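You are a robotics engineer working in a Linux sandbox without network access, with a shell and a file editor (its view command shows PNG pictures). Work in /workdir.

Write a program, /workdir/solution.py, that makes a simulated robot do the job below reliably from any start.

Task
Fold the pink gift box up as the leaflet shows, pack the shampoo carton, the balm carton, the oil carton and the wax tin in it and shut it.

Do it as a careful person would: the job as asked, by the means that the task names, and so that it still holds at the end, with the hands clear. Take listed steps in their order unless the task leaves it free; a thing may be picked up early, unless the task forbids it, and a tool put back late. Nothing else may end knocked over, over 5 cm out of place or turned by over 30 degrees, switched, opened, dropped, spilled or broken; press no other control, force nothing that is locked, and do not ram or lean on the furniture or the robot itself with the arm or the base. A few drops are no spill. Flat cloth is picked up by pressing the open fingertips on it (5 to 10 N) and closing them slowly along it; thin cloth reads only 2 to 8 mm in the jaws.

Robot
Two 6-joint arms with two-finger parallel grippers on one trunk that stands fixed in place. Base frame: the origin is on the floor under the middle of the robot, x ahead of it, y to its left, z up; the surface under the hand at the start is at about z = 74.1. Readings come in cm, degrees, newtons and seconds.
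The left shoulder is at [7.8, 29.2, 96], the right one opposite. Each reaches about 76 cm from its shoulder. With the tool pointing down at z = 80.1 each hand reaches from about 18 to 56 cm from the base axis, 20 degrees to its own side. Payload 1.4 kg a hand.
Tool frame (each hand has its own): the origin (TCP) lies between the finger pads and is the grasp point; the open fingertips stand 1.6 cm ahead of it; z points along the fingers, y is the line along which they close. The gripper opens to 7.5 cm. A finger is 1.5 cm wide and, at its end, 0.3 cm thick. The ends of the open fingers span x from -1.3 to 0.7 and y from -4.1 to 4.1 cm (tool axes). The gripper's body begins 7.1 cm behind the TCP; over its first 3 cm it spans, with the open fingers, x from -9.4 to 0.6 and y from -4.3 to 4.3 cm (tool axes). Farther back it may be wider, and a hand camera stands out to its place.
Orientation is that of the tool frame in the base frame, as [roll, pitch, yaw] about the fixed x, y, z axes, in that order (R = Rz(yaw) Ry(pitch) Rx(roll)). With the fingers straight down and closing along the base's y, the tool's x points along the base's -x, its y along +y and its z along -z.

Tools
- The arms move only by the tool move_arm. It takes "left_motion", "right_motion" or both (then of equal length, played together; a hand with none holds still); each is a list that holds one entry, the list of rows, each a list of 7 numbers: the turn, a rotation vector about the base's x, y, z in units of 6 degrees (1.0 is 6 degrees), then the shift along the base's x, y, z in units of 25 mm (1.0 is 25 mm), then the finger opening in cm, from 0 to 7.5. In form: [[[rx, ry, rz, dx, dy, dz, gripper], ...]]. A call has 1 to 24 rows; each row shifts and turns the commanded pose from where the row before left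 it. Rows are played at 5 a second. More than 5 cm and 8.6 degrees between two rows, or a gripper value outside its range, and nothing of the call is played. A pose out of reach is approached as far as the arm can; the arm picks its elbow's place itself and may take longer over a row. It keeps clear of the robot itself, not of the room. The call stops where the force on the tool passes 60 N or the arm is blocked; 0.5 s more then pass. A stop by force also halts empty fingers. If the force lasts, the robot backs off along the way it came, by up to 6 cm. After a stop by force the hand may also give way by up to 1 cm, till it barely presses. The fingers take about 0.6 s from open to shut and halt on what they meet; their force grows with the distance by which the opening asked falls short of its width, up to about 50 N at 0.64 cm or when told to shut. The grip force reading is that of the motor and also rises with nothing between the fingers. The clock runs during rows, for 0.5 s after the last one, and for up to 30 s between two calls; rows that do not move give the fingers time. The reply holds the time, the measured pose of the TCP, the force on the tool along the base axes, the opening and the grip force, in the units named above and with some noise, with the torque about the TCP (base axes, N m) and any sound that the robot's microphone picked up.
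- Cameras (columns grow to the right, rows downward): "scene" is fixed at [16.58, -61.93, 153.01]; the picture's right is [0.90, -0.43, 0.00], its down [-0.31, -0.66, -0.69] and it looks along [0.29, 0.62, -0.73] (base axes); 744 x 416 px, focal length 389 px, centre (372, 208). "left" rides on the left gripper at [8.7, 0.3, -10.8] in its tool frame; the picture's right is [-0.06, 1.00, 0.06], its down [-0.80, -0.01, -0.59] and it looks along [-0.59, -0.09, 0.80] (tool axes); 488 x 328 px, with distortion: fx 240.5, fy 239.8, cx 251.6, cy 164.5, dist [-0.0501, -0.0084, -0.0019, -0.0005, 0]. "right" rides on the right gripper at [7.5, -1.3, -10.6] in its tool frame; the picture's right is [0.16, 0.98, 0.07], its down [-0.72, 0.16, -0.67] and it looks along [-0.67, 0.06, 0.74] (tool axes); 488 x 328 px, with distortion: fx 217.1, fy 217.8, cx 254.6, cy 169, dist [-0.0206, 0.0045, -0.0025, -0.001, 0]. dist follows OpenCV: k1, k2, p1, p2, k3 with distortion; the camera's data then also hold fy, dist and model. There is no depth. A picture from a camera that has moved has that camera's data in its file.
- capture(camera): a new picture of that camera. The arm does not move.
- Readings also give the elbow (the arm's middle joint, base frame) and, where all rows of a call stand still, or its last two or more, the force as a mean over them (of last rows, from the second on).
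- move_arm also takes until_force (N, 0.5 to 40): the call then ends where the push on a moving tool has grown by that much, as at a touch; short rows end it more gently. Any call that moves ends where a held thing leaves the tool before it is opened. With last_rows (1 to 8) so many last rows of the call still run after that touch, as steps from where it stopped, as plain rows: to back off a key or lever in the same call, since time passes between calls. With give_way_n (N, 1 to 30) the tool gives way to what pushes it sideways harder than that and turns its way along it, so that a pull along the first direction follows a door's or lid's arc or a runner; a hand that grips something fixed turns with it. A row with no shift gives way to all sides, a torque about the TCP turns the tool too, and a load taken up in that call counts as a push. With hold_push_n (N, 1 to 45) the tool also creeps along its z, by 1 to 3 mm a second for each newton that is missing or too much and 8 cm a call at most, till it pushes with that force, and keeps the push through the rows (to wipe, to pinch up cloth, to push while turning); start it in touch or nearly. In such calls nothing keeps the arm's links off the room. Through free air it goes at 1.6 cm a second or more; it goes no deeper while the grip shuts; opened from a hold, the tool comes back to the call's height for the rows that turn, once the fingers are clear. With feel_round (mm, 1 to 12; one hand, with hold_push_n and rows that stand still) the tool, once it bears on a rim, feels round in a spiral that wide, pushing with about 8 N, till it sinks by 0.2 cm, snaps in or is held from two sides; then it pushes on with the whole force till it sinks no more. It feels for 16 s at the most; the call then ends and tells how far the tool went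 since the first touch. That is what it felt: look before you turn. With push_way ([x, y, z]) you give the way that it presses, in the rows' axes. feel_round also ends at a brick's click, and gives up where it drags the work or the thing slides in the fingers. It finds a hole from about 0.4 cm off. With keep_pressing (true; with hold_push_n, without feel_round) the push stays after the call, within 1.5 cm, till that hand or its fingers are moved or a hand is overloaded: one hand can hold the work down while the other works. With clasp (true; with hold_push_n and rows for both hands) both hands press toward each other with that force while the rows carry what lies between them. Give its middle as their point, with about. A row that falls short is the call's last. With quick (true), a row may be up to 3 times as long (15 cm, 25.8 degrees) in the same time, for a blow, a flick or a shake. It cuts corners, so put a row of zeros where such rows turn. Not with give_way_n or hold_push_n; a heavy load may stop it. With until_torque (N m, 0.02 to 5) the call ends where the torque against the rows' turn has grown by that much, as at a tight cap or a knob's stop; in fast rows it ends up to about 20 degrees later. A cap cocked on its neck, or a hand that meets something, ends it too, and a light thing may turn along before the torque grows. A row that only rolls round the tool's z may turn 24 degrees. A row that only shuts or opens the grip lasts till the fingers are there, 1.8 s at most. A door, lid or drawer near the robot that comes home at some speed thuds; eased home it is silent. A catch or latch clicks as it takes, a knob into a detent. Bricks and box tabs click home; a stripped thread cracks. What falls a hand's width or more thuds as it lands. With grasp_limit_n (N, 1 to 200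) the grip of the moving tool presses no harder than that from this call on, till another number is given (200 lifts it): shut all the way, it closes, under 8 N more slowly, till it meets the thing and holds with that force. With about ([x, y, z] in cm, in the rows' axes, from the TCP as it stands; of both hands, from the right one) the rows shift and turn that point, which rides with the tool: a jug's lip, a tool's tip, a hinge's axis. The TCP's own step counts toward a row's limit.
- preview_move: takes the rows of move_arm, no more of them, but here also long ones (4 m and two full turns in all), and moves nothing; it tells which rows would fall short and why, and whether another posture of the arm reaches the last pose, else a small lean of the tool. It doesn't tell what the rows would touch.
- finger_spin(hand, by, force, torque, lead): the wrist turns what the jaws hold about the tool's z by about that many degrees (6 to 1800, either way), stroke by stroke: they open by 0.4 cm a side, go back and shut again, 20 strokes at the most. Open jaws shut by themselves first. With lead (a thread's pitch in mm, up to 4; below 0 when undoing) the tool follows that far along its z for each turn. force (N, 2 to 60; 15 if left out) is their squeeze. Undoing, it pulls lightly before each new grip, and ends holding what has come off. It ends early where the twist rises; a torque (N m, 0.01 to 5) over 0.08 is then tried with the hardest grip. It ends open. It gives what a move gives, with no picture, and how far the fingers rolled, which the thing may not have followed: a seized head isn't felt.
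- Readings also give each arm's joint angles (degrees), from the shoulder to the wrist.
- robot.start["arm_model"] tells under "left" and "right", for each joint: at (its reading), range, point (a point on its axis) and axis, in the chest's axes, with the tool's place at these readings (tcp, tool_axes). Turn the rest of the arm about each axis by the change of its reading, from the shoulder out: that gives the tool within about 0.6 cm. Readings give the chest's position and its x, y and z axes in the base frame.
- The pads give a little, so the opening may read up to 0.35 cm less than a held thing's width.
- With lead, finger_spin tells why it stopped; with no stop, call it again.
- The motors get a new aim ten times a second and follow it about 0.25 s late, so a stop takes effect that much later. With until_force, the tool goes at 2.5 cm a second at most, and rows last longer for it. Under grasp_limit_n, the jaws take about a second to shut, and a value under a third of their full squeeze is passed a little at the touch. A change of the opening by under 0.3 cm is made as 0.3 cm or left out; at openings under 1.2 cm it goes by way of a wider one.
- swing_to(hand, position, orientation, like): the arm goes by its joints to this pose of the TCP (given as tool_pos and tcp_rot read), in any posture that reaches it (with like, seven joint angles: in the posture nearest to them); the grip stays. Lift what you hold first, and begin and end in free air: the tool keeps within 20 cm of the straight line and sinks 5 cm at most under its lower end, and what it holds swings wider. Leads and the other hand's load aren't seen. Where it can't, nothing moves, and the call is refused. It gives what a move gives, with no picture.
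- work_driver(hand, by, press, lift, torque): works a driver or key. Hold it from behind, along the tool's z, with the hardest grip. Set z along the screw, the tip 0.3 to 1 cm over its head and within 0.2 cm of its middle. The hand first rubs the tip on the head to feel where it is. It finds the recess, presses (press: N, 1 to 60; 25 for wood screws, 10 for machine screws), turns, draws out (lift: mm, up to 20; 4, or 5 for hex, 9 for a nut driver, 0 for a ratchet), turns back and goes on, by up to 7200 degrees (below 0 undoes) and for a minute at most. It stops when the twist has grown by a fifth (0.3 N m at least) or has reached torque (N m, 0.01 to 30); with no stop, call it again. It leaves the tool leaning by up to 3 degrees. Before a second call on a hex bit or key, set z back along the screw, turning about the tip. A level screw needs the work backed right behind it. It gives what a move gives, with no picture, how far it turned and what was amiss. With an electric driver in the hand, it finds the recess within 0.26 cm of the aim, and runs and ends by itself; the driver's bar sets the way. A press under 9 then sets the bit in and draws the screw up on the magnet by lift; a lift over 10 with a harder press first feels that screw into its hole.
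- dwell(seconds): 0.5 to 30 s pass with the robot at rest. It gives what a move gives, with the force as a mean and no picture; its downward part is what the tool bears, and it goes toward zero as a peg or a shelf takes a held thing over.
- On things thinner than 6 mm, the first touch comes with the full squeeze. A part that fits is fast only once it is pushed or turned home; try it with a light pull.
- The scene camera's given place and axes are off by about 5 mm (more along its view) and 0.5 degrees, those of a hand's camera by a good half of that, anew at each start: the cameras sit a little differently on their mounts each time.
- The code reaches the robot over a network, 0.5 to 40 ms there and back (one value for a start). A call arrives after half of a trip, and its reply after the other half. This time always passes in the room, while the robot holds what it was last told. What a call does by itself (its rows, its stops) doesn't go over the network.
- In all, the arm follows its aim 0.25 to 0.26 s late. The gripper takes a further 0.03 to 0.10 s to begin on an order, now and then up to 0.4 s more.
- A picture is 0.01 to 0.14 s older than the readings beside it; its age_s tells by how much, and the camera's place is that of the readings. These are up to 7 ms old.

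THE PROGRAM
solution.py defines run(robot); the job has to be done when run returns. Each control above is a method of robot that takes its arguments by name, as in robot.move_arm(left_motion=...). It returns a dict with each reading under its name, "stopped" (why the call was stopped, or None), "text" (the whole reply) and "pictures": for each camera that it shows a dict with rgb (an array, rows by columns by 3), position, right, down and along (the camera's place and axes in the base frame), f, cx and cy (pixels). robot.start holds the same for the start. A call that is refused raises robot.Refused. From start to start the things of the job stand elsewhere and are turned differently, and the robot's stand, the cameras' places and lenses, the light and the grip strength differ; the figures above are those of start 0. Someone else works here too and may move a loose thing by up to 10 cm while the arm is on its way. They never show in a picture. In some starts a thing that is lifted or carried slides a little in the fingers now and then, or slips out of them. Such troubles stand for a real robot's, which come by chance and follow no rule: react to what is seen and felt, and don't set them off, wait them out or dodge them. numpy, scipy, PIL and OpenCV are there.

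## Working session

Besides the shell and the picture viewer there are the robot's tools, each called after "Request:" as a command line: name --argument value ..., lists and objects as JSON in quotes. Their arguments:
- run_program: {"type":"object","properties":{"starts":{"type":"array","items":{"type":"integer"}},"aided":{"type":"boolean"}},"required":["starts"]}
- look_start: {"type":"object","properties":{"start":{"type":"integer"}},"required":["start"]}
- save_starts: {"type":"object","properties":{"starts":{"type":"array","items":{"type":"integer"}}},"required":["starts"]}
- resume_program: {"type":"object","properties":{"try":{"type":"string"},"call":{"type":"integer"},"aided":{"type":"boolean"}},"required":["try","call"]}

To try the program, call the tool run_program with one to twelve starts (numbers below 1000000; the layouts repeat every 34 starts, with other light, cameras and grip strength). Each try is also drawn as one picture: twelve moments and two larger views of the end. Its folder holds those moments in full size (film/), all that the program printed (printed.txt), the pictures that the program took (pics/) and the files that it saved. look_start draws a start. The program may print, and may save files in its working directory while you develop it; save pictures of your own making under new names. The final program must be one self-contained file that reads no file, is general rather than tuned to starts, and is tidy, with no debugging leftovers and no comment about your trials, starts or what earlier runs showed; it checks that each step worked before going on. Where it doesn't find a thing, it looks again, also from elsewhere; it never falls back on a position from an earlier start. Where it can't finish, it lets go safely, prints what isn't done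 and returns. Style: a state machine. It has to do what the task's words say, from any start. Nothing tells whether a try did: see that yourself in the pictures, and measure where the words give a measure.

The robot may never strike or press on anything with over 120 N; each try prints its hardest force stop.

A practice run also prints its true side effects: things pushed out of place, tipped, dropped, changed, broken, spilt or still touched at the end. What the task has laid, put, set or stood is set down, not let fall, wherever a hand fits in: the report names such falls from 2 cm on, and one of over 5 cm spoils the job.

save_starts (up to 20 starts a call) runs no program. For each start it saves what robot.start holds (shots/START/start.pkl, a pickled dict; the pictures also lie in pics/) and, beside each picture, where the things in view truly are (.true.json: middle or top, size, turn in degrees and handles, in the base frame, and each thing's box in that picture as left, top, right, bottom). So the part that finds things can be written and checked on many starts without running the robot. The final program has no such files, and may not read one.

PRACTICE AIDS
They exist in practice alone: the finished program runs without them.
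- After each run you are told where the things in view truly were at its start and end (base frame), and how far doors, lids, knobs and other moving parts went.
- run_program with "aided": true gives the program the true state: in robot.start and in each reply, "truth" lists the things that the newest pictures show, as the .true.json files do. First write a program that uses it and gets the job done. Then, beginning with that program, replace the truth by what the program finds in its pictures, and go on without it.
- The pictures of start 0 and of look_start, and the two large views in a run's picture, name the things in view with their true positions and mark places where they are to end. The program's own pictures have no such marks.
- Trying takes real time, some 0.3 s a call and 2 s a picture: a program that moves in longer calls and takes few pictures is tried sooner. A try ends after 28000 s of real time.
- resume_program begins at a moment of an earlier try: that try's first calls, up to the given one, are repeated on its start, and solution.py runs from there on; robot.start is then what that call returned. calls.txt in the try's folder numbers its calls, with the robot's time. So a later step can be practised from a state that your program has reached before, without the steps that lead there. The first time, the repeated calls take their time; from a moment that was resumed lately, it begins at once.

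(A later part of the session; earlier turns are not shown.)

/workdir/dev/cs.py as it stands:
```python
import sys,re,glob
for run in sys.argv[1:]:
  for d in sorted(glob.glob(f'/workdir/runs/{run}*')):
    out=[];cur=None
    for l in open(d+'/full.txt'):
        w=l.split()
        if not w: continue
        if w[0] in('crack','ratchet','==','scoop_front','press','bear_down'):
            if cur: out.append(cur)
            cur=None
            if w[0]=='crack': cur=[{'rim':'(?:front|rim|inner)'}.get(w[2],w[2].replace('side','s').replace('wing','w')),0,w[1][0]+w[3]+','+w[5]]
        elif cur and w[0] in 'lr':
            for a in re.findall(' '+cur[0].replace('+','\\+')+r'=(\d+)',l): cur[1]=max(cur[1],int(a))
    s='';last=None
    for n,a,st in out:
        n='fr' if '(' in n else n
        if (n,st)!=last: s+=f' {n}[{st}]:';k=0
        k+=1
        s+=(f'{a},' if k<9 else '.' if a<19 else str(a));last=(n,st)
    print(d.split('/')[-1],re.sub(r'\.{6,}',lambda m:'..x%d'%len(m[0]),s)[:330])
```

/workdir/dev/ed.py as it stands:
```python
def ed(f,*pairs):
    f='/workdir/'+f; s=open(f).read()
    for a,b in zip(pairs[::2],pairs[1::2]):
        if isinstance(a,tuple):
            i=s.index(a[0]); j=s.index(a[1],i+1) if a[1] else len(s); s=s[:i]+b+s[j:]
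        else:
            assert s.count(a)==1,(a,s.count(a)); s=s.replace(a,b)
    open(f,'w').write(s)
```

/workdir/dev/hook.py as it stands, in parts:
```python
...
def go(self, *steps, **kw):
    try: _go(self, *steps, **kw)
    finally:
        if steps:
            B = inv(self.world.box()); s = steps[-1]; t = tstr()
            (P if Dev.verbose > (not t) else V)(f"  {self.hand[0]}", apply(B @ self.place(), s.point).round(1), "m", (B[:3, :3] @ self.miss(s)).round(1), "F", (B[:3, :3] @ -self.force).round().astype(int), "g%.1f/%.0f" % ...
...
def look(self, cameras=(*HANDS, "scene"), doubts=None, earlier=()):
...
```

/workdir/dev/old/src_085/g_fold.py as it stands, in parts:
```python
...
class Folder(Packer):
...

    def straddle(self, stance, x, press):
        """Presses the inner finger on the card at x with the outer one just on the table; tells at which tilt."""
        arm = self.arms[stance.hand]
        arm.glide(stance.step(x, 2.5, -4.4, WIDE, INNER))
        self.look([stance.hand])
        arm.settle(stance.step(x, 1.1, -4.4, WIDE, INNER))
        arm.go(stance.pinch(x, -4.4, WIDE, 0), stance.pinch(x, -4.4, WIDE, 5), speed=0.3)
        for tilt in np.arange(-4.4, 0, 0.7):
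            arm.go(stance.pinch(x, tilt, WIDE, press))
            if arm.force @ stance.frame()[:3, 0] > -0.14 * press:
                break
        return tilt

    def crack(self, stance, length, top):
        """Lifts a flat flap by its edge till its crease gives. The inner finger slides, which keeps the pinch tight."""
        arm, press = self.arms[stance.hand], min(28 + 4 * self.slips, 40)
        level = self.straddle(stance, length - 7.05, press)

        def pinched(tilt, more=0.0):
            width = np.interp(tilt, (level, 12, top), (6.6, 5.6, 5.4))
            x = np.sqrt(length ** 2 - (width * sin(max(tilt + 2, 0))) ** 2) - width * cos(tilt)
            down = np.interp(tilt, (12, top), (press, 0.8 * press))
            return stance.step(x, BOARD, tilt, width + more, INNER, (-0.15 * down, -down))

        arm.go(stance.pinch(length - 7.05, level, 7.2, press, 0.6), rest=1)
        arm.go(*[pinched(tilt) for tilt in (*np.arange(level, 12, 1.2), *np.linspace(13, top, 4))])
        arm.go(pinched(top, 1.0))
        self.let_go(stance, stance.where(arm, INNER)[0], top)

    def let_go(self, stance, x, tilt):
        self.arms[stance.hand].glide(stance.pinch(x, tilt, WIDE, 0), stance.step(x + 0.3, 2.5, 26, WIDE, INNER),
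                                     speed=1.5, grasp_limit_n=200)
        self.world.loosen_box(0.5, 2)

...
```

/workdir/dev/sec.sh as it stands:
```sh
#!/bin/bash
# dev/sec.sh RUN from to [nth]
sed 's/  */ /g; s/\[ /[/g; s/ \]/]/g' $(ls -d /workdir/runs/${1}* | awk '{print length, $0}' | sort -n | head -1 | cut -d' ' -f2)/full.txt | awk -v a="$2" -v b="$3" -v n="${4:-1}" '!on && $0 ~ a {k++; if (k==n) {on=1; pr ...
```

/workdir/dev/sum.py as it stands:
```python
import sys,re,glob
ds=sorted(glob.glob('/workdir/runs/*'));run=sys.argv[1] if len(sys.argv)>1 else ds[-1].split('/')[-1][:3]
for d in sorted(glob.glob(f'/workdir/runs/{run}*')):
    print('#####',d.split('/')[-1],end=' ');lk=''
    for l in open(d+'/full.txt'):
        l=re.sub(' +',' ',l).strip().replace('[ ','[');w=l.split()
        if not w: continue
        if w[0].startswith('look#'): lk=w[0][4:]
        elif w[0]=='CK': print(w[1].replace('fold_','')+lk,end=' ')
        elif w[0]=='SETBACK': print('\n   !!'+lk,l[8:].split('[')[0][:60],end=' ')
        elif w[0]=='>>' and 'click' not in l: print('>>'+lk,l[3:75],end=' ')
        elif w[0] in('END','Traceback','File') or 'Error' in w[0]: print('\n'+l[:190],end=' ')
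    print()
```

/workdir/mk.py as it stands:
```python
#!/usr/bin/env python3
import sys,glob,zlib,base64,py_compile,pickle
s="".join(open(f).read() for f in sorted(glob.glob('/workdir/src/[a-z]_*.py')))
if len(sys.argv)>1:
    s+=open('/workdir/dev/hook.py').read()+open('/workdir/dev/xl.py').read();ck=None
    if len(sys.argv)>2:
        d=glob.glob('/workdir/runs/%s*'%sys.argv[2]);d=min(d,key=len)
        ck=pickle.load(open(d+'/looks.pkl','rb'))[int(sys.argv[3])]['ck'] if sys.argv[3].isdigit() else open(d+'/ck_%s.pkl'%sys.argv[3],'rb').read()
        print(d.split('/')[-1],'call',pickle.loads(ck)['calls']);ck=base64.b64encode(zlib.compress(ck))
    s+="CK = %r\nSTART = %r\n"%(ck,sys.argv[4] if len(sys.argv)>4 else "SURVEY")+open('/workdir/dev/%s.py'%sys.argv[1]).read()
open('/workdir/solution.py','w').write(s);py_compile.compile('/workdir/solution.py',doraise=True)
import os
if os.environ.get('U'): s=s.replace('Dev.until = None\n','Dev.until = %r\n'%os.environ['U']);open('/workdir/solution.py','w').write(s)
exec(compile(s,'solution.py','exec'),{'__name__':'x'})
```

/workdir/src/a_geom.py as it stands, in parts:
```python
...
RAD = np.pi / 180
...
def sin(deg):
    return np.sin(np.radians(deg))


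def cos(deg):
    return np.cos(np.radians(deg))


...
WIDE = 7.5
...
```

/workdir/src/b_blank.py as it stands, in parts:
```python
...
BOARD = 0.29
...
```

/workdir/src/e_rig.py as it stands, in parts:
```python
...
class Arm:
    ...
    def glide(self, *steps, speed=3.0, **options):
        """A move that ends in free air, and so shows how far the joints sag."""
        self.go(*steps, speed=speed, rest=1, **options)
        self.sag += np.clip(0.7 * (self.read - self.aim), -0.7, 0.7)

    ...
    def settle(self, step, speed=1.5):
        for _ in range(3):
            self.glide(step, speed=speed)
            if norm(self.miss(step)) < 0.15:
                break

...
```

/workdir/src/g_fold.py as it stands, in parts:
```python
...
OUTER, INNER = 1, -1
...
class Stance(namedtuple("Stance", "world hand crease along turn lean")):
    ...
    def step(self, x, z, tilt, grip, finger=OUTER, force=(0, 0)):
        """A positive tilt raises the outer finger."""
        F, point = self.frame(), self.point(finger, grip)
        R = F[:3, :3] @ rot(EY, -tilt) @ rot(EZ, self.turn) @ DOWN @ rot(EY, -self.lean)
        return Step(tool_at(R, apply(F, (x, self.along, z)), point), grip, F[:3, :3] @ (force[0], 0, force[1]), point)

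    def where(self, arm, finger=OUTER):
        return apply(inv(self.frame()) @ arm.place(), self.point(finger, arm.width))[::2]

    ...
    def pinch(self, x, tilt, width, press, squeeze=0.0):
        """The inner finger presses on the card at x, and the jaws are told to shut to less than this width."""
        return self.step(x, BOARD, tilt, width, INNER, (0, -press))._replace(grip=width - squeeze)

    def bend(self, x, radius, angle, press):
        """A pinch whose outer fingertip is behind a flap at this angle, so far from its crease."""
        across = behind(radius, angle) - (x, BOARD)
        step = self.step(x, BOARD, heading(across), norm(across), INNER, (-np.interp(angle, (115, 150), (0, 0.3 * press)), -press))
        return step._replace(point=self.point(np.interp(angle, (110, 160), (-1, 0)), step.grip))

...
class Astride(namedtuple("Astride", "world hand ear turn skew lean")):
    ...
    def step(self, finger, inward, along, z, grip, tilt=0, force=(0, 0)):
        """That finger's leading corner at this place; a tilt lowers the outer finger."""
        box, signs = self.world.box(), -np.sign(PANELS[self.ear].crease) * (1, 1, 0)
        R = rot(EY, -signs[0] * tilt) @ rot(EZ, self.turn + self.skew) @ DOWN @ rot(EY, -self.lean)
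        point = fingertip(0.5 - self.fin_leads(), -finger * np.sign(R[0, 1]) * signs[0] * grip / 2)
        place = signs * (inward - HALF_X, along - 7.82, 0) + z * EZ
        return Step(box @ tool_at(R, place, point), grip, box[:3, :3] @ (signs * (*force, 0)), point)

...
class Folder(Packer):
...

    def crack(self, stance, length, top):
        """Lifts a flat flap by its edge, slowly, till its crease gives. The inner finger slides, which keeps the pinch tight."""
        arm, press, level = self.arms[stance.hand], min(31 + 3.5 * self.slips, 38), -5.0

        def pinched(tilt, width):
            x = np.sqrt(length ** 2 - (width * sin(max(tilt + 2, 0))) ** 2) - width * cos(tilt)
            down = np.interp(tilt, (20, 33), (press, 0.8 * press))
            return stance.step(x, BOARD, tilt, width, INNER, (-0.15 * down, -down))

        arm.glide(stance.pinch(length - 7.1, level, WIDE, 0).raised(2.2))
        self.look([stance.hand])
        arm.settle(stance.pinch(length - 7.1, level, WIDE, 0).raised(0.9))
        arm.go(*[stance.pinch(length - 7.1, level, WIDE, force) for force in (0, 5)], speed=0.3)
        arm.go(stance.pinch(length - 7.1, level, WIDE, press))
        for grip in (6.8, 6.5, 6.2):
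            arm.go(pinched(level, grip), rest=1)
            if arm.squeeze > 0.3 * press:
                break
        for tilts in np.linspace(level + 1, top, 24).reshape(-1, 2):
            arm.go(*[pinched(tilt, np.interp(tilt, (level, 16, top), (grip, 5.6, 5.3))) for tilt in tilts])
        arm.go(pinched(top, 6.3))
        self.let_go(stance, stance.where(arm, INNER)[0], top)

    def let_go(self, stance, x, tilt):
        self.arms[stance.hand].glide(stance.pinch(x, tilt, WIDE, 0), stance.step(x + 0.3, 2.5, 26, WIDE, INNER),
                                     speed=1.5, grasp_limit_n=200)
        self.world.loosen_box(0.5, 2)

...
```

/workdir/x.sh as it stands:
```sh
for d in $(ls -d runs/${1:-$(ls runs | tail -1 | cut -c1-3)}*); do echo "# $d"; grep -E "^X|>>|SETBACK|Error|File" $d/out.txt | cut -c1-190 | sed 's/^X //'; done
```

Request:
resume_program --try "089_start6" --call 24 --aided true

```text
start 6: the program ran to its end; ended at 217 s after 191 calls; force stops 0; side effects: the hand isn't clear of care box; picture: runs/092_start6/film.png
truly, at the start (base frame, cm): pink gift box middle [50.7, 5.0, 74.1], turned 0.0 degrees; shampoo carton middle [42.9, 43.4, 75.0], turned 44.0 degrees; pink gift box inside top [50.7, 5.2, 74.3], turned 0.0 degrees; balm carton middle [38.0, -36.3, 75.1], turned -124.0 degrees; oil carton middle [59.1, -35.0, 75.1], turned 164.0 degrees; wax tin middle [32.5, -5.3, 75.1], turned -33.0 degrees; pink gift box left back ear middle [39.2, 15.5, 74.1], turned to 0.0 degrees (shut 90.0, open 0.0); pink gift box left side middle [39.2, 5.0, 74.1], turned to 0.0 degrees (shut 90.0, open 0.0); pink gift box left lid wing middle [40.2, 25.8, 74.1], turned to 0.0 degrees (shut 90.0, open 0.0); pink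 gift box back wall middle [50.7, 15.6, 74.1], turned to -0.0 degrees (shut 90.0, open 0.0); pink gift box left front ear middle [39.2, -5.7, 74.1], turned to -0.0 degrees (shut 90.0, open 0.0); pink gift box lid middle [50.7, 25.6, 74.1], turned to 0.0 degrees (shut 90.0, open 0.0); pink gift box inner wall middle [50.7, -10.8, 74.1], turned to 0.0 degrees (shut 90.0, open 0.0); pink gift box front wall middle [50.7, -5.5, 74.1], turned to -0.0 degrees (shut 90.0, open 0.0); pink gift box wall top middle [50.7, -8.2, 74.1], turned to -0.0 degrees (shut 90.0, open 0.0); pink gift box lid flap middle [50.6, 35.1, 74.1], turned to 0.0 degrees (shut 90.0, open 0.0)
truly, at the end (base frame, cm): pink gift box middle [52.0, 4.3, 74.1], turned 0.0 degrees; shampoo carton middle [42.9, 43.4, 75.0], turned 44.0 degrees; pink gift box inside top [52.0, 4.5, 74.3], turned 0.0 degrees; balm carton middle [38.0, -36.3, 75.1], turned -124.0 degrees; oil carton middle [59.1, -35.0, 75.1], turned 164.0 degrees; wax tin middle [32.5, -5.3, 75.1], turned -33.0 degrees; pink gift box left back ear middle [40.6, 14.9, 74.1], turned to 0.0 degrees (shut 90.0, open 0.0); pink gift box left side middle [40.5, 4.4, 74.1], turned to 0.0 degrees (shut 90.0, open 0.0); pink gift box back wall middle [52.1, 14.9, 74.1], turned to 0.0 degrees (shut 90.0, open 0.0); pink gift box left lid wing middle [41.6, 25.2, 74.1], turned to 0.0 degrees (shut 90.0, open 0.0); pink gift box left front ear middle [40.5, -6.3, 74.1], turned to 0.0 degrees (shut 90.0, open 0.0); pink gift box lid middle [52.1, 24.9, 74.1], turned to -0.0 degrees (shut 90.0, open 0.0); pink gift box front wall middle [52.0, -6.2, 74.1], turned to 0.1 degrees (shut 90.0, open 0.0); pink gift box wall top middle [51.9, -8.9, 74.1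], turned to -0.0 degrees (shut 90.0, open 0.0); pink gift box right back ear middle [63.6, 14.7, 74.1], turned to 0.0 degrees (shut 90.0, open 0.0); pink gift box right side middle [63.5, 4.3, 74.1], turned to 0.0 degrees (shut 90.0, open 0.0)
truly, parts that move: pink gift box left back ear turns from 90 (shut) to 0 (open) degrees: 0 at the start, 0 to 0 on the way, 0 at the end; pink gift box left side turns from 90 (shut) to 0 (open) degrees: 0 at the start, 0 to 9.8 on the way, 0 at the end; pink gift box left lid wing turns from 90 (shut) to 0 (open) degrees: 0 at the start, 0 to 0 on the way, 0 at the end; pink gift box back wall turns from 90 (shut) to 0 (open) degrees: -0 at the start, -0 to -0 on the way, 0 at the end; pink gift box left front ear turns from 90 (shut) to 0 (open) degrees: -0 at the start, -0 to -0 on the way, 0 at the end; pink gift box lid turns from 90 (shut) to 0 (open) degrees: 0 at the start, 0 to 0 on the way, -0 at the end; pink gift box inner wall turns from 90 (shut) to 0 (open) degrees: 0 at the start, 0 to 0 on the way, 0 at the end; pink gift box front wall turns from 90 (shut) to 0 (open) degrees: -0 at the start, -0 to 0.1 on the way, 0.1 at the end
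```

```bash
cd /workdir && ./x.sh
```

```text
# runs/092_start6
 -12 None 0.3 0.12 lev-3.5 z0.15 g6.6/7: 0.9/7 2.3/8 4.0/8 5.1/7 7.1/7 8.4/7 9.8/7 0.0/0 b50.9
 -12 None 0 0.12 lev-2.1 z0.08 g6.9/4: 2.2/4 4.3/3 5.7/4 0.6/0 b51.0
 0.01 None 0.3 0.12 lev-2.1 z0.11 g6.9/4: 3.2/4 5.0/7 7.0/6 7.4/5 8.4/5 0.1/0 b51.1
 5 None 0.3 0.12 lev-2.9 z0.17 g6.5/9: 2.1/8 3.8/7 5.0/6 6.3/7 8.2/6 9.1/7 0.0/0 b51.2
  >> left hand out of reach, approached as far as the arm can: row 4 (row 4: joint 6 at its end (1 is at the shoulder); short by 0.3 cm and 3.0 degrees)
  >> left hand out of reach, approached as far as the arm can: row 5 (row 5: joint 4, 6 at its end (1 is at the shoulder); short by 0.3 cm and 2.0 degrees)
 20 None 0.3 0.12 lev-5.5 z-0.08 g6.1/0: 0.0/0 0.0/0 0.0/0 0.0/0 0.0/0 0.0/0 0.0/0 0.0/0 0.0/0 0.0/0 0.0/0 0.0/0 b51.1
 -12 10 0.3 0.12 lev-3.1 z0.16 g6.6/8: 1.2/8 1.2/7 0.7/0 0.7/0 0.7/0 0.7/0 0.7/0 0.7/0 0.7/0 0.7/0 0.7/0 b51.2
 12 -12 0.3 0.12 lev-2.9 z0.08 g6.6/8: 2.6/8 4.1/7 6.4/6 0.5/0 b51.4
 5 None 0.3 0.25 lev-2.5 z0.07 g6.6/9: 1.7/9 3.1/4 5.1/4 6.5/8 8.4/8 0.0/0 b52.1
 5 None 0.3 0 lev-3.5 z0.18 g6.6/7: 1.9/8 3.0/5 4.8/4 6.1/7 7.9/6 8.9/7 0.0/0 b52.0
```

```bash
cd /workdir && python3 - <<'EOF'
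exec(open('dev/ed.py').read())
ed('src/g_fold.py', ('    def crack(self', '    def let_go'), '''    def straddle(self, stance, x, press):
        """Presses the inner finger on the card at x, and tells at which tilt the outer one just leaves the table."""
        arm, lowest = self.arms[stance.hand], np.inf
        arm.glide(stance.step(x, 2.5, -5, WIDE, INNER))
        self.look([stance.hand])
        arm.settle(stance.step(x, 1.2, -5, WIDE, INNER))
        arm.go(stance.pinch(x, -5, WIDE, 0), stance.pinch(x, -5, WIDE, 5), speed=0.3)
        for tilt in range(-5, 4):
            arm.go(stance.pry(x, tilt, WIDE, press))
            lowest = min(lowest, stance.where(arm)[1])
            if stance.where(arm)[1] > lowest + 0.15:
                break
        return tilt - (stance.where(arm)[1] - lowest) / WIDE / RAD - 0.5

    def crack(self, stance, length, top):
        """Lifts a flat flap by its edge till its crease gives. The inner finger keeps sliding, so the pinch stays tight."""
        arm, press = self.arms[stance.hand], min(35 + 3 * self.slips, 42)
        x = length - 7.1 + 0.3 * (self.slips % 3)
        level = self.straddle(stance, x, press)
        arm.go(stance.pry(x, level, WIDE, press))
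        for grip in (6.8, 6.45, 6.1, 5.75):
            arm.go(stance.pry(x, level, grip, press), rest=1)
            if arm.squeeze > 0.2 * press:
                break
        edge = stance.where(arm)[0]
        for tilt in np.linspace(level + 2.5, top, 10):
            grip = max(grip - 0.31 * (tilt > level + 4), length + 0.2, 4.6)
            reach = edge - length + np.sqrt(length ** 2 - (grip * sin(tilt - level)) ** 2)
            arm.go(stance.pry(reach - grip * cos(tilt), tilt, grip, np.interp(tilt, (18, 33), (press, 0.8 * press))), speed=0.5)
        arm.go(stance.pry(stance.where(arm, INNER)[0], top, grip + 1, 0.8 * press))
        self.let_go(stance, stance.where(arm, INNER)[0], top)

''', '''    def bend(self, x, radius''', '''    def pry(self, x, tilt, width, press):
        """A pinch that also draws inward, about as hard as the card bears without sliding on the table."""
        return self.step(x, BOARD, tilt, width, INNER, (-0.1 * press, -press))

    def bend(self, x, radius''')
EOF
U=fold_sides ./mk.py x1; dev/sec.sh 089_start22 "tuck_flap" "SETBACK" | cut -c1-120; grep -n -B12 -m1 "fell short" runs/089_start22/full.txt | cut -c1-220; grep -n -B9 -m1 "fell short" runs/089_start9/full.txt | cut -c1-220
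```

```text
 tuck_flap right back -1.7 90 35 left front -2 -90 -12 66
 l [-2. -8.2 11.9] m [0. -0.1 -0.] F [-1 0 0] g0.2/0 
 look#132 c1298 l 0.79 [0.1 0. 0.5 360.] 
 l [-2. -8. 10.7] m [0. 0.1 -0.2] F [0 0 -1] g0.2/0 
 l [-1.9 -8.1 10.8] m [0.1 0. -0.1] F [-1 0 0] g0.2/0 
 l [-2. -7.6 10.2] m [0. 0. 0.5] F [0 1 -1] g0.2/0 flap=67
 r [2.1 3.3 7.1] m [0.4 0.2 -0.2] F [-1 -1 -1] g6.2/0 lid=68 flap=62
 l [-2. -7.1 9.7] m [0. 0.2 0.3] F [-2 1 -1] g0.2/0 
 r [2.1 3.4 7.] m [0.4 0.3 -0.3] F [-2 -2 -3] g6.2/0 
 l [-2. -6.9 9.3] m [-0. -0.1 0.3] F [-1 2 -1] g0.2/0 lid=73 back=88 flap=64
 r [2.1 3.4 6.9] m [0.4 0.3 -0.3] F [-3 -3 0] g6.2/0 
 l [-2.1 -6.6 9.] m [-0.1 -0.3 0.1] F [0 4 -1] g0.1/0 lid=75 back=86 flap=76
 r [2.2 3.4 6.9] m [0.5 0.3 -0.4] F [-2 -5 -3] g6.2/0 
 l [-2.2 -6.6 8.9] m [-0.2 -0.3 0.] F [1 5 -1] g0.1/0 flap=80
 r [2.2 3.4 6.9] m [0.4 0.3 -0.4] F [-1 -4 -2] g6.2/1 
 look#133 c1313 lrs 0.85 [0.1 -0. 0.5 360.4] flap:88/80
 l [-2.1 -6.5 8.8] m [-0.2 -0.2 -0.1] F [1 6 -2] g0.1/0 flap=86
 r [2.2 3.3 6.9] m [0.5 0.2 -0.4] F [-2 -4 -2] g6.3/1 
 l [-2.2 -6.5 8.8] m [-0.3 -0.2 -0.1] F [1 5 -2] g0.1/0 
 r [2.2 3.3 6.9] m [0.5 0.2 -0.4] F [-1 -5 -2] g6.3/2 
 look#134 c1320 lrs 0.83 [0.1 -0.1 0.5 360.] flap:91/86
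 l [-2.3 -6.7 7.8] m [-0.5 -0.2 0.1] F [-1 8 -4] g0.1/0 lid=80 flap=93
 r [2.4 3.2 6.6] m [0.6 0.2 -0.3] F [0 -4 -1] g6.3/2 
 l [-2.3 -6.6 7.7] m [-0.5 0. 1.3] F [0 7 -6] g0.2/0 flap=96
 r [2.4 3.1 6.5] m [0.6 0.3 0.] F [-3 -8 -8] g6.2/0 flap=99
 l [-2.3 -6.5 7.4] m [-0.6 0.2 2.2] F [0 6 -6] g0.2/0 flap=104
 r [2.3 3. 6.6] m [0.5 0.3 0.6] F [-3 -4 -8] g6.0/2 flap=110
 l [-2.1 -5.4 5.5] m [-0.4 1.1 0.2] F [0 3 -1] g0.2/0 flap=127
 l [-1.8 -8.7 8.] m [-0.1 0.1 0.3] F [2 0 1] g0.2/0 w+=101 flap=92
 r [2.1 2.6 6.7] m [0.3 0. 1.2] F [-4 -4 -9] g5.9/0 lid=78 box=45.1,8.8,-179,t0
 l [-1.9 -7.7 10.9] m [-0.1 0. 0.4] F [-2 2 0] g1.9/0 
 look#135 c1333 lrs 0.85 [0.1 0. 0.5 360.3] lid:78/78
 l [-2.2 -7.5 10.4] m [-0.5 0.3 -0.1] F [0 0 0] g1.9/0 
 l [-1.7 -7.8 10.1] m [0.1 -0. -0.4] F [1 -1 0] g1.9/0 
 l [-1.7 -7.9 10.2] m [0. -0.1 -0.3] F [2 -1 1] g1.9/0 
 l [-1.5 -7.8 8.5] m [0.2 -0.1 3.5] F [-1 2 -19] g1.9/0 back=88
 r [2.6 5.8 5.8] m [0.2 0.1 0.] F [1 0 2] g5.9/0 w+=103
 r [2.8 5.9 11.] m [0.2 0. 0.2] F [-1 0 1] g7.5/0 w+=107
 l [-0.4 -7. 9.3] m [0.2 -0.1 0.6] F [-1 0 0] g1.9/0 w+=100 back=86 flap=89
 l [-0.3 -7.1 12.2] m [0.1 -0.1 1.] F [-1 1 0] g1.9/0 lid=64 back=83 flap=72
 look#136 c1344 lrs 0.90 [-0.1 -0. 0.5 360.2] lid:63/64 back:83/83 flap:90/72
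SETBACK the lid does not stay shut shut ['shut']
1264-  l [-0.4 -8.2  7.9] m [-0.2 -0.   0.3] F [0 0 1] g3.5/0 
1265- look#141 c1378 lrs 0.78 [ -0.1  -0.    0.5 360.6] flap:90/71
1266-  l [ 0.7 -7.6  7.6] m [ 0.3 -0.1  0.1] F [ 0 -1  0] g0.2/0 
1267-  r [ 3.1  6.5 14.4] m [ 2.9  2.4 -5.4] F [-1 -1  0] g0.3/0 lid=53
1268- look#142 c1383 lrs 0.69 [ -0.1  -0.1   0.5 360.9] back:61/50 flap:90/71
1269-  press left [0.0, -7.8, 5.0] 210 0 0.3 12
1270-  l [-0.  -7.9  6. ] m [-0.  -0.1  0. ] F [ 4 -1  1] g0.2/0 
1271-  l [ 0.3 -7.7  5. ] m [0.3 0.  0. ] F [ -2   2 -12] g0.2/0 rim=79 inner=100
1272-  >> right hand out of reach, approached as far as the arm can: row 6 (row 6: the arm would meet the other arm; short by 0.4 cm and 0.0 degrees)
1273-  r [ 0.3  2.5 15.3] m [0.3 2.  3.6] F [-2 -3 -6] g0.3/0 lid=59
1274-  >> right hand out of reach, approached as far as the arm can: row 1 (row 1: the arm would meet the other arm; short by 1.1 cm and 1.0 degrees)
1275-  r [ 0.3  2.5 15.3] m [0.3 2.  3.7] F [-1 -2 -4] g0.3/0 
1276:SETBACK the right arm fell short play ['fold_tucks', 'lay_lid_back', 'settle']
2517-  r [ 2.3 -8.3  1. ] m [ 0.3  0.3 -0.1] F [ 0  2 -4] g1.0/26 rim=76 inner=104
2518-  >> heard: click, click
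2519-  r [ 2.3 -8.6  1.2] m [0.3 0.3 0.1] F [ 0  5 -6] g1.3/24 front=91 rim=81 inner=100
2520-  r [ 1.9 -8.4  0.4] m [-0.1 -0.1 -0.7] F [-1  0  0] g2.6/0 
2521-  r [ 2.1 -7.2  0.3] m [ 0.2 -0.1 -0.1] F [1 0 0] g2.6/0 
2522-  r [ 2.4 -9.   1.8] m [ 0.4 -0.1 -0. ] F [0 0 0] g6.8/0 
2523-  r [ 2.4 -5.7  7.6] m [ 0.1 -0.1  0. ] F [0 0 1] g6.8/0 
2524-  >> left hand out of reach, approached as far as the arm can: row 6 (row 6: the arm would meet the other arm; short by 3.2 cm and 5.0 degrees)
2525-  l [ 1.5 -4.7  3. ] m [ 4.4 -8.7  1.5] F [ 3 -9  3] g5.9/1 
2526:SETBACK the left arm fell short play ['fold_front', 'release', 'relax']
```

Request:
run_program --starts '[1,6,9,15]' --aided true

```text
start 1: the program ran to its end; ended at 733 s after 651 calls; force stops 0; side effects: none; picture: runs/093_start1/film.png
truly, at the start (base frame, cm): pink gift box middle [50.0, -9.0, 74.9], turned -7.0 degrees; shampoo carton middle [46.9, -35.9, 75.9], turned 14.0 degrees; pink gift box inside top [50.0, -8.9, 75.1], turned -7.0 degrees; balm carton middle [45.9, -46.4, 76.0], turned 150.0 degrees; oil carton middle [56.2, 32.2, 75.9], turned -156.0 degrees; wax tin middle [35.9, 27.6, 76.0], turned -88.0 degrees; pink gift box left front ear middle [37.2, -18.3, 74.9], turned to -0.0 degrees (shut 90.0, open 0.0); pink gift box inner wall middle [48.0, -24.8, 74.9], turned to 0.0 degrees (shut 90.0, open 0.0); pink gift box wall top middle [48.3, -22.1, 74.9], turned to -0.0 degrees (shut 90.0, open 0.0); pink gift box left side middle [38.5, -7.6, 74.9], turned to 0.0 degrees (shut 90.0, open 0.0); pink gift box front wall middle [48.7, -19.5, 74.9], turned to -0.0 degrees (shut 90.0, open 0.0); pink gift box left back ear middle [39.9, 2.8, 74.9],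 turned to 0.0 degrees (shut 90.0, open 0.0); pink gift box left lid wing middle [42.1, 13.0, 74.9], turned to 0.0 degrees (shut 90.0, open 0.0); pink gift box right front ear middle [60.1, -21.1, 74.9], turned to -0.0 degrees (shut 90.0, open 0.0); pink gift box back wall middle [51.3, 1.4, 74.9], turned to -0.0 degrees (shut 90.0, open 0.0); pink gift box lid middle [52.5, 11.3, 74.9], turned to 0.0 degrees (shut 90.0, open 0.0)
truly, at the end (base frame, cm): pink gift box middle [49.5, -7.6, 75.0], turned -25.0 degrees; shampoo carton middle [46.9, -35.9, 75.9], turned 14.0 degrees; pink gift box inside top [49.5, -7.5, 75.1], turned -25.0 degrees; oil carton middle [56.2, 32.2, 75.9], turned -156.0 degrees; wax tin middle [35.9, 27.6, 76.0], turned -88.0 degrees; pink gift box left side middle [40.7, -3.5, 77.3], turned to 77.6 degrees (shut 90.0, open 0.0); pink gift box left front ear middle [35.8, -13.0, 77.2], turned to -6.4 degrees (shut 90.0, open 0.0); pink gift box left back ear middle [45.0, 6.1, 77.2], turned to -6.3 degrees (shut 90.0, open 0.0); pink gift box back wall middle [54.0, 1.9, 75.0], turned to -0.0 degrees (shut 90.0, open 0.0); pink gift box inner wall middle [42.6, -21.9, 75.0], turned to -0.0 degrees (shut 90.0, open 0.0); pink gift box left lid wing middle [48.9, 15.7, 75.0], turned to 0.1 degrees (shut 90.0, open 0.0); pink gift box right side middle [58.2, -11.8, 77.2], turned to 76.3 degrees (shut 90.0, open 0.0); pink gift box right back ear middle [62.7, -2.3, 77.2], turned to -0.1 degrees (shut 90.0, open 0.0); pink gift box lid middle [58.3, 10.9, 74.9], turned to 0.0 degrees (shut 90.0, open 0.0); pink gift box right lid wing middle [67.9, 6.7, 75.0], turned to 0.0 degrees (shut 90.0, open 0.0); pink gift box lid flap middle [62.4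, 19.5, 75.0], turned to 0.0 degrees (shut 90.0, open 0.0)
truly, parts that move: pink gift box left front ear turns from 90 (shut) to 0 (open) degrees: -0 at the start, -6.4 to 0.1 on the way, -6.4 at the end; pink gift box inner wall turns from 90 (shut) to 0 (open) degrees: 0 at the start, 0 to 0 on the way, -0 at the end; pink gift box wall top turns from 90 (shut) to 0 (open) degrees: -0 at the start, -0 to -0 on the way, -0 at the end; pink gift box left side turns from 90 (shut) to 0 (open) degrees: 0 at the start, 0 to 115.6 on the way, 77.6 at the end; pink gift box front wall turns from 90 (shut) to 0 (open) degrees: -0 at the start, -0 to 0.4 on the way, 0 at the end; pink gift box left back ear turns from 90 (shut) to 0 (open) degrees: 0 at the start, -6.3 to 0 on the way, -6.3 at the end; pink gift box left lid wing turns from 90 (shut) to 0 (open) degrees: 0 at the start, 0 to 0.1 on the way, 0.1 at the end; pink gift box right front ear turns from 90 (shut) to 0 (open) degrees: -0 at the start, -8.9 to 0.3 on the way, -0.2 at the end

start 6: the program ran to its end; ended at 1033 s after 948 calls; force stops 0; side effects: none; picture: runs/093_start6/film.png
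truly, at the start (base frame, cm): pink gift box middle [50.7, 5.0, 74.1], turned 0.0 degrees; shampoo carton middle [42.9, 43.4, 75.0], turned 44.0 degrees; pink gift box inside top [50.7, 5.2, 74.3], turned 0.0 degrees; balm carton middle [38.0, -36.3, 75.1], turned -124.0 degrees; oil carton middle [59.1, -35.0, 75.1], turned 164.0 degrees; wax tin middle [32.5, -5.3, 75.1], turned -33.0 degrees; pink gift box left back ear middle [39.2, 15.5, 74.1], turned to 0.0 degrees (shut 90.0, open 0.0); pink gift box left side middle [39.2, 5.0, 74.1], turned to 0.0 degrees (shut 90.0, open 0.0); pink gift box left lid wing middle [40.2, 25.8, 74.1], turned to 0.0 degrees (shut 90.0, open 0.0); pink gift box back wall middle [50.7, 15.6, 74.1], turned to -0.0 degrees (shut 90.0, open 0.0); pink gift box left front ear middle [39.2, -5.7, 74.1], turned to -0.0 degrees (shut 90.0, open 0.0); pink gift box lid middle [50.7, 25.6, 74.1], turned to 0.0 degrees (shut 90.0, open 0.0); pink gift box inner wall middle [50.7, -10.8, 74.1], turned to 0.0 degrees (shut 90.0, open 0.0); pink gift box front wall middle [50.7, -5.5, 74.1], turned to -0.0 degrees (shut 90.0, open 0.0); pink gift box wall top middle [50.7, -8.2, 74.1], turned to -0.0 degrees (shut 90.0, open 0.0); pink gift box lid flap middle [50.6, 35.1, 74.1], turned to 0.0 degrees (shut 90.0, open 0.0)
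truly, at the end (base frame, cm): pink gift box middle [43.3, 1.4, 74.1], turned 33.0 degrees; shampoo carton middle [42.9, 43.4, 75.0], turned 44.0 degrees; pink gift box inside top [43.2, 1.5, 74.3], turned 33.0 degrees; balm carton middle [38.0, -36.3, 75.1], turned -124.0 degrees; oil carton middle [59.1, -35.0, 75.1], turned 164.0 degrees; wax tin middle [35.8, -23.8, 75.1], turned -105.0 degrees; pink gift box lid flap middle [26.9, 26.6, 74.1], turned to 0.0 degrees (shut 90.0, open 0.0); pink gift box right lid wing middle [40.7, 24.6, 74.1], turned to 0.2 degrees (shut 90.0, open 0.0); pink gift box lid middle [32.1, 18.6, 74.1], turned to -0.2 degrees (shut 90.0, open 0.0); pink gift box left front ear middle [40.8, -13.0, 76.4], turned to -8.0 degrees (shut 90.0, open 0.0); pink gift box right back ear middle [45.6, 15.4, 76.4], turned to -3.3 degrees (shut 90.0, open 0.0); pink gift box left lid wing middle [23.1, 13.1, 74.1], turned to 0.0 degrees (shut 90.0, open 0.0); pink gift box back wall middle [37.5, 10.2, 74.1], turned to 0.1 degrees (shut 90.0, open 0.0); pink gift box left side middle [35.3, -3.8, 76.5], turned to 83.0 degrees (shut 90.0, open 0.0); pink gift box left back ear middle [29.4, 4.8, 76.4], turned to -8.0 degrees (shut 90.0, open 0.0); pink gift box inner wall middle [51.9, -11.9, 74.2], turned to -0.0 degrees (shut 90.0, open 0.0)
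truly, parts that move: pink gift box left back ear turns from 90 (shut) to 0 (open) degrees: 0 at the start, -24.5 to 0 on the way, -8 at the end; pink gift box left side turns from 90 (shut) to 0 (open) degrees: 0 at the start, 0 to 144.7 on the way, 83 at the end; pink gift box left lid wing turns from 90 (shut) to 0 (open) degrees: 0 at the start, 0 to 0 on the way, 0 at the end; pink gift box back wall turns from 90 (shut) to 0 (open) degrees: -0 at the start, -0 to 1.8 on the way, 0.1 at the end; pink gift box left front ear turns from 90 (shut) to 0 (open) degrees: -0 at the start, -24.5 to -0 on the way, -8 at the end; pink gift box lid turns from 90 (shut) to 0 (open) degrees: 0 at the start, -0.2 to 0.3 on the way, -0.2 at the end; pink gift box inner wall turns from 90 (shut) to 0 (open) degrees: 0 at the start, 0 to 0 on the way, -0 at the end; pink gift box front wall turns from 90 (shut) to 0 (open) degrees: -0 at the start, -0 to 0.4 on the way, 0.4 at the end

start 9: the program ran to its end; ended at 407 s after 309 calls; force stops 0; side effects: none; picture: runs/093_start9/film.png
truly, at the start (base frame, cm): pink gift box middle [49.7, -18.2, 73.7], turned 14.0 degrees; shampoo carton middle [53.4, -48.6, 74.6], turned -161.0 degrees; pink gift box inside top [49.7, -18.0, 73.9], turned 14.0 degrees; balm carton middle [37.5, -41.7, 74.7], turned 120.0 degrees; oil carton middle [52.2, 34.4, 74.7], turned -68.0 degrees; wax tin middle [42.3, 24.9, 74.6], turned -5.0 degrees; pink gift box left lid wing middle [34.5, -0.6, 73.7], turned to 0.0 degrees (shut 90.0, open 0.0); pink gift box left side middle [38.6, -21.0, 73.7], turned to 0.0 degrees (shut 90.0, open 0.0); pink gift box lid flap middle [42.4, 11.0, 73.7], turned to 0.0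 degrees (shut 90.0, open 0.0); pink gift box left back ear middle [36.0, -10.9, 73.7], turned to 0.0 degrees (shut 90.0, open 0.0); pink gift box left front ear middle [41.2, -31.4, 73.7], turned to -0.0 degrees (shut 90.0, open 0.0); pink gift box lid middle [44.7, 1.7, 73.7], turned to 0.0 degrees (shut 90.0, open 0.0); pink gift box front wall middle [52.3, -28.4, 73.7], turned to -0.0 degrees (shut 90.0, open 0.0); pink gift box back wall middle [47.2, -8.0, 73.7], turned to -0.0 degrees (shut 90.0, open 0.0); pink gift box wall top middle [52.9, -31.0, 73.7], turned to -0.0 degrees (shut 90.0, open 0.0); pink gift box inner wall middle [53.6, -33.6, 73.7], turned to 0.0 degrees (shut 90.0, open 0.0)
truly, at the end (base frame, cm): pink gift box middle [42.4, -16.6, 73.7], turned 20.0 degrees; shampoo carton middle [53.4, -48.6, 74.6], turned -161.0 degrees; pink gift box inside top [42.3, -16.4, 73.9], turned 20.0 degrees; balm carton middle [37.5, -41.7, 74.7], turned 120.0 degrees; oil carton middle [52.2, 34.4, 74.7], turned -68.0 degrees; wax tin middle [42.3, 24.9, 74.6], turned -5.0 degrees; pink gift box right side middle [51.0, -13.5, 76.1], turned to 89.7 degrees (shut 90.0, open 0.0); pink gift box right back ear middle [49.1, -3.6, 76.0], turned to -35.8 degrees (shut 90.0, open 0.0); pink gift box right front ear middle [56.0, -22.5, 76.1], turned to -35.6 degrees (shut 90.0, open 0.0); pink gift box back wall middle [38.8, -6.7, 73.7], turned to 0.0 degrees (shut 90.0, open 0.0); pink gift box front wall middle [45.9, -26.5, 73.7], turned to 0.0 degrees (shut 90.0, open 0.0); pink gift box wall top middle [46.8, -29.0, 73.7], turned to -0.0 degrees (shut 90.0, open 0.0); pink gift box left side middle [33.5, -19.8, 76.1], turned to 83.6 degrees (shut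 90.0, open 0.0); pink gift box inner wall middle [47.7, -31.5, 73.7], turned to -0.0 degrees (shut 90.0, open 0.0); pink gift box right lid wing middle [45.3, 6.5, 73.7], turned to 0.1 degrees (shut 90.0, open 0.0); pink gift box left back ear middle [29.2, -10.4, 75.9], turned to -20.7 degrees (shut 90.0, open 0.0)
truly, parts that move: pink gift box left lid wing turns from 90 (shut) to 0 (open) degrees: 0 at the start, 0 to 0 on the way, 0 at the end; pink gift box left side turns from 90 (shut) to 0 (open) degrees: 0 at the start, 0 to 149.1 on the way, 83.6 at the end; pink gift box lid flap turns from 90 (shut) to 0 (open) degrees: 0 at the start, 0 to 0 on the way, 0 at the end; pink gift box left back ear turns from 90 (shut) to 0 (open) degrees: 0 at the start, -29.6 to 0 on the way, -20.7 at the end; pink gift box left front ear turns from 90 (shut) to 0 (open) degrees: -0 at the start, -29.3 to -0 on the way, -20.6 at the end; pink gift box lid turns from 90 (shut) to 0 (open) degrees: 0 at the start, -0.3 to 0.2 on the way, -0 at the end; pink gift box front wall turns from 90 (shut) to 0 (open) degrees: -0 at the start, -0 to 0.3 on the way, 0 at the end; pink gift box back wall turns from 90 (shut) to 0 (open) degrees: -0 at the start, -0.2 to 0.2 on the way, 0 at the end

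start 15: the program ran to its end; ended at 434 s after 376 calls; force stops 1, the hardest at 60 N; side effects: none; picture: runs/093_start15/film.png
truly, at the start (base frame, cm): pink gift box middle [43.2, 0.6, 73.3], turned 1.0 degrees; shampoo carton middle [47.1, 37.3, 74.3], turned 18.0 degrees; pink gift box inside top [43.2, 0.7, 73.5], turned 1.0 degrees; balm carton middle [61.7, -30.0, 74.3], turned 77.0 degrees; oil carton middle [29.0, -41.9, 74.3], turned 81.0 degrees; wax tin middle [27.2, 32.5, 74.3], turned -140.0 degrees; pink gift box left lid wing middle [32.3, 21.2, 73.3], turned to 0.0 degrees (shut 90.0, open 0.0); pink gift box lid middle [42.9, 21.1, 73.3], turned to 0.0 degrees (shut 90.0, open 0.0); pink gift box left back ear middle [31.5, 10.8, 73.3], turned to 0.0 degrees (shut 90.0, open 0.0); pink gift box back wall middle [43.0, 11.1, 73.3], turned to -0.0 degrees (shut 90.0, open 0.0); pink gift box left front ear middle [31.9, -10.4, 73.3], turned to -0.0 degrees (shut 90.0, open 0.0); pink gift box lid flap middle [42.7, 30.6, 73.3], turned to 0.0 degrees (shut 90.0, open 0.0); pink gift box wall top middle [43.5, -12.6, 73.3], turned to -0.0 degrees (shut 90.0, open 0.0); pink gift box inner wall middle [43.5, -15.3, 73.3], turned to 0.0 degrees (shut 90.0, open 0.0); pink gift box front wall middle [43.4, -10.0, 73.3], turned to -0.0 degrees (shut 90.0, open 0.0); pink gift box left side middle [31.7, 0.4, 73.3], turned to 0.0 degrees (shut 90.0, open 0.0)
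truly, at the end (base frame, cm): pink gift box middle [38.0, 0.2, 73.3], turned -2.0 degrees; shampoo carton middle [47.1, 37.3, 74.3], turned 18.0 degrees; pink gift box inside top [38.0, 0.4, 73.5], turned -2.0 degrees; balm carton middle [61.7, -30.0, 74.3], turned 77.0 degrees; oil carton middle [29.0, -41.9, 74.3], turned 81.0 degrees; wax tin middle [27.2, 32.5, 74.3], turned -140.0 degrees; pink gift box right front ear middle [48.6, -10.3, 75.7], turned to -37.4 degrees (shut 90.0, open 0.0); pink gift box right side middle [47.2, -0.1, 75.7], turned to 89.8 degrees (shut 90.0, open 0.0); pink gift box front wall middle [37.6, -10.3, 73.3], turned to 0.0 degrees (shut 90.0, open 0.0); pink gift box wall top middle [37.5, -13.0, 73.3], turned to -0.0 degrees (shut 90.0, open 0.0); pink gift box inner wall middle [37.5, -15.7, 73.3], turned to -0.0 degrees (shut 90.0, open 0.0); pink gift box right back ear middle [49.2, 9.7, 75.7], turned to -37.7 degrees (shut 90.0, open 0.0); pink gift box lid flap middle [39.1, 30.2, 73.3], turned to 0.0 degrees (shut 90.0, open 0.0); pink gift box back wall middle [38.4, 10.7, 73.3], turned to 0.0 degrees (shut 90.0, open 0.0); pink gift box left side middle [28.6, 0.5, 75.7], turned to 84.1 degrees (shut 90.0, open 0.0); pink gift box left front ear middle [26.7, -9.7, 75.5], turned to -33.6 degrees (shut 90.0, open 0.0)
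truly, parts that move: pink gift box left lid wing turns from 90 (shut) to 0 (open) degrees: 0 at the start, 0 to 0.1 on the way, 0.1 at the end; pink gift box lid turns from 90 (shut) to 0 (open) degrees: 0 at the start, -0.2 to 0 on the way, 0 at the end; pink gift box left back ear turns from 90 (shut) to 0 (open) degrees: 0 at the start, -36.4 to 0.1 on the way, -34.1 at the end; pink gift box back wall turns from 90 (shut) to 0 (open) degrees: -0 at the start, -0.1 to 0.2 on the way, 0 at the end; pink gift box left front ear turns from 90 (shut) to 0 (open) degrees: -0 at the start, -35.8 to -0 on the way, -33.6 at the end; pink gift box lid flap turns from 90 (shut) to 0 (open) degrees: 0 at the start, 0 to 0 on the way, 0 at the end; pink gift box wall top turns from 90 (shut) to 0 (open) degrees: -0 at the start, -0 to -0 on the way, -0 at the end; pink gift box inner wall turns from 90 (shut) to 0 (open) degrees: 0 at the start, 0 to 0 on the way, -0 at the end
```

```bash
cd /workdir && python3 dev/sum.py; python3 dev/cs.py 093
```

```text
##### 093_start1 survey#1 
   !!#26 the side does not stay up crease  
   !!#33 the box has crept away crease  
   !!#51 the box has crept away crease  >>#55 stopped in row 24 (right hand): the held thing left the tool; the comman sides#56 
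END call 651 t=733 fe-=-6 s-=78 be-=-6 s+=76 box=49.5,-7.6,-25,t0 
##### 093_start15 survey#1 >>#5 stopped in row 1 (left hand): the force on the tool passed its limit at  
   !!#5 the left arm was stopped play  sides#31 
END call 376 t=434 be-=-34 fe-=-34 s-=84 be+=-38 s+=90 fe+=-37 box=38.0,0.2,-2,t0 
##### 093_start6 survey#1 >>#13 stopped in row 16 (left hand): the held thing left the tool; the command 
   !!#46 the side does not stay up crease  
   !!#69 the box has crept away crease  sides#73 
END call 948 t=1033 be-=-8 s-=83 fe-=-8 s+=83 fe+=-3 be+=-3 box=43.3,1.4,33,t0 
##### 093_start9 survey#1 sides#30 
END call 309 t=407 s-=84 be-=-21 fe-=-21 be+=-36 s+=90 fe+=-36 box=42.4,-16.6,20,t0 
093_start1  s-[r6,19]:12,2,5,14,8,9,10,9,3131 s+[r-6,19]:30,39,
093_start15  s-[l-3,12]:12,14, s-[l-3,19]:6,30, s+[r-6,12]:20,37,
093_start6  s-[l-6,-12]:16,15,26, s+[l0,12]:12,11,12,12,11,13,14,12,..x6 s+[l6,12]:14,14,17,31,
093_start9  s-[r-3,-3]:28, s+[r0,4]:30,
```

```bash
cd /workdir && cat > c.sh <<'EOF'
# c.sh RUN pattern nth : the log of that crack, from the press on
awk -v k=$3 -v p="$2" '$0 ~ " crack .*"p{n++} n==k' runs/$1/full.txt | awk '/look#/{l++} l==1' | awk '/ -[2-5][0-9]\] g/' | cut -c5-100 | tr -s ' ' | sed 's/\[ /[/g'; echo
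EOF
chmod +x c.sh; ./c.sh 093_start1 side- 6; ./c.sh 093_start6 'side\\+' 4; ./c.sh 093_start15 side- 1
```

```text
[-7.7 -6. 0. ] m [-0.3 0. -0.3] F [-6 1 -39] g7.4/0 
[-7.7 -6. -0.1] m [-0.3 -0. -0.4] F [-3 1 -39] g7.4/0 
[-7.7 -6. -0.1] m [-0.3 -0. -0.4] F [3 0 -38] g7.5/0 
[-7.6 -6.2 -0.1] m [-0.2 -0.2 -0.4] F [4 0 -37] g7.5/0 
[-7.6 -6.3 -0.1] m [-0.2 -0.3 -0.4] F [5 0 -38] g7.5/0 
[-7.6 -6.3 -0.1] m [-0.2 -0.3 -0.4] F [4 0 -38] g7.5/0 
[-7.6 -6.2 -0.1] m [-0.2 -0.2 -0.4] F [-2 -1 -37] g7.5/0 
[-7.9 -6.3 -0.1] m [-0.5 -0.3 -0.4] F [5 0 -38] g6.8/0 
[-7.9 -6.3 -0.1] m [-0.5 -0.3 -0.4] F [5 1 -38] g6.4/0 
[-8. -6.3 -0.1] m [-0.6 -0.3 -0.4] F [5 -1 -40] g6.3/11 
[-8. -6.4 -0.1] m [0.1 -0.4 -0.4] F [4 0 -36] g6.3/12 
[-8.2 -6.4 -0.1] m [0.2 -0.4 -0.4] F [6 0 -39] g6.2/24 s-=6
[-8.3 -6.4 -0.1] m [0.4 -0.4 -0.4] F [6 1 -38] g6.0/21 s-=9
[-8.6 -6.5 -0.1] m [0.4 -0.5 -0.4] F [5 -2 -38] g5.1/0 s-=2
[-8.7 -6.5 -0.1] m [0.5 -0.5 -0.4] F [7 -1 -38] g5.1/0 
[-8.8 -6.6 -0.1] m [0.4 -0.6 -0.4] F [6 0 -38] g5.1/0 
[-8.5 -6.5 0. ] m [0.6 -0.5 -0.3] F [8 -1 -37] g5.1/0 
[-8.5 -6.5 0. ] m [0.6 -0.5 -0.2] F [6 0 -38] g5.0/0 
[-8.5 -6.5 0. ] m [0.6 -0.5 -0.2] F [6 -1 -37] g5.0/0 
[-8.5 -6.5 0.1] m [0.6 -0.5 -0.2] F [6 1 -36] g5.0/0 
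[-8.2 -6.5 0.2] m [0.3 -0.5 -0. ] F [4 0 -33] g5.8/0 

[7. 0.4 -0.2] m [-0.1 0.4 -0.5] F [5 -1 -41] g7.4/0 
[6.9 0.3 -0.2] m [-0.2 0.3 -0.5] F [-3 3 -38] g7.5/0 
[6.8 0.2 -0.2] m [-0.3 0.2 -0.5] F [-4 4 -38] g7.5/0 
[6.7 0.2 -0.3] m [-0.4 0.2 -0.6] F [-1 -2 -39] g7.5/0 
[6.8 0.2 -0.2] m [-0.3 0.2 -0.5] F [-5 3 -38] g7.5/0 
[6.7 0.2 -0.2] m [-0.4 0.2 -0.5] F [-4 2 -38] g7.5/0 
[6.7 0.2 -0.2] m [-0.4 0.2 -0.5] F [-5 1 -39] g7.5/0 
[6.7 0.2 -0.3] m [-0.4 0.2 -0.6] F [-2 -2 -38] g7.5/0 
[6.8 0.2 -0.2] m [-0.3 0.2 -0.5] F [-5 0 -39] g6.8/0 
[7. 0.2 -0.3] m [-0.1 0.2 -0.5] F [-4 0 -38] g6.7/12 
[7. 0.2 -0.2] m [-0.1 0.2 -0.5] F [-6 2 -39] g6.7/12 s+=3
[7.2 0.1 -0.2] m [-0.1 0.1 -0.5] F [-5 1 -39] g6.4/14 s+=6
[7.4 0.2 -0.2] m [-0.3 0.2 -0.5] F [-5 2 -36] g6.0/14 s+=10
[7.7 0.2 -0.2] m [-0.3 0.2 -0.5] F [-6 3 -36] g5.7/12 s+=12
[7.9 0.2 -0.2] m [-0.4 0.2 -0.5] F [-5 2 -35] g5.1/0 s+=0
[7.9 0.2 -0.2] m [-0.6 0.2 -0.5] F [-4 1 -33] g5.0/0 
[7.9 0.2 -0.2] m [-0.6 0.2 -0.5] F [-3 1 -33] g5.0/0 
[7.9 0.2 -0.2] m [-0.6 0.2 -0.5] F [-2 -2 -31] g4.9/0 
[7.9 0.2 -0.2] m [-0.6 0.2 -0.5] F [-3 1 -31] g4.9/0 
[7.9 0.2 -0.1] m [-0.6 0.2 -0.4] F [-3 1 -32] g4.9/0 
[7.8 0.2 -0.2] m [-0.1 0.2 -0.5] F [-3 2 -29] g5.8/0 

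[-7.3 3.1 0.1] m [-0.5 0.1 -0.2] F [-4 -2 -37] g7.4/0 
[-7.3 3.2 0.1] m [-0.5 0.2 -0.2] F [1 -1 -33] g7.4/0 
[-7.1 3.3 0.1] m [-0.3 0.3 -0.2] F [5 0 -34] g7.4/0 
[-7.1 3.3 0. ] m [-0.3 0.3 -0.3] F [5 -1 -35] g7.4/0 
[-7.1 3.3 0. ] m [-0.3 0.3 -0.2] F [5 -1 -34] g7.4/0 
[-7.1 3.3 0.1] m [-0.3 0.3 -0.2] F [5 0 -34] g7.4/0 
[-7.1 3.3 0.1] m [-0.3 0.3 -0.2] F [3 0 -34] g7.4/0 
[-7.2 3.3 0.1] m [-0.4 0.3 -0.2] F [5 -1 -35] g6.9/2 
[-7.4 3.3 0. ] m [-0.6 0.3 -0.2] F [6 0 -34] g6.8/24 
[-7.4 3.3 0. ] m [0.2 0.3 -0.2] F [5 0 -32] g6.8/23 s-=2
[-7.6 3.4 0.1] m [0.3 0.4 -0.2] F [5 -1 -35] g6.7/24 s-=5
[-7.9 3.3 0.1] m [0.3 0.3 -0.2] F [6 -1 -33] g5.9/14 s-=8 box=43.5,0.6,1,t0
[-8. 3.3 0.2] m [0.4 0.3 -0.1] F [5 -1 -34] g5.9/23 s-=12
[-8.2 3.2 0.2] m [0.6 0.2 -0.1] F [4 -1 -35] g5.1/0 s-=0 box=44.0,0.6,1,t0
[-8.3 3.2 0.3] m [0.7 0.2 -0. ] F [5 0 -33] g5.1/0 
[-8.3 3.2 0.3] m [0.7 0.2 -0. ] F [6 -2 -35] g5.1/0 
[-8.3 3.3 0.3] m [0.7 0.3 0. ] F [6 -1 -34] g5.1/0 
[-8.3 3.3 0.4] m [0.7 0.3 0.1] F [5 -1 -32] g5.1/0 
[-8.2 3.2 0.6] m [0.7 0.2 0.3] F [6 -1 -33] g5.1/0 
[-8. 3.1 0.7] m [0.1 0.1 0.4] F [5 -1 -29] g5.8/0 
```

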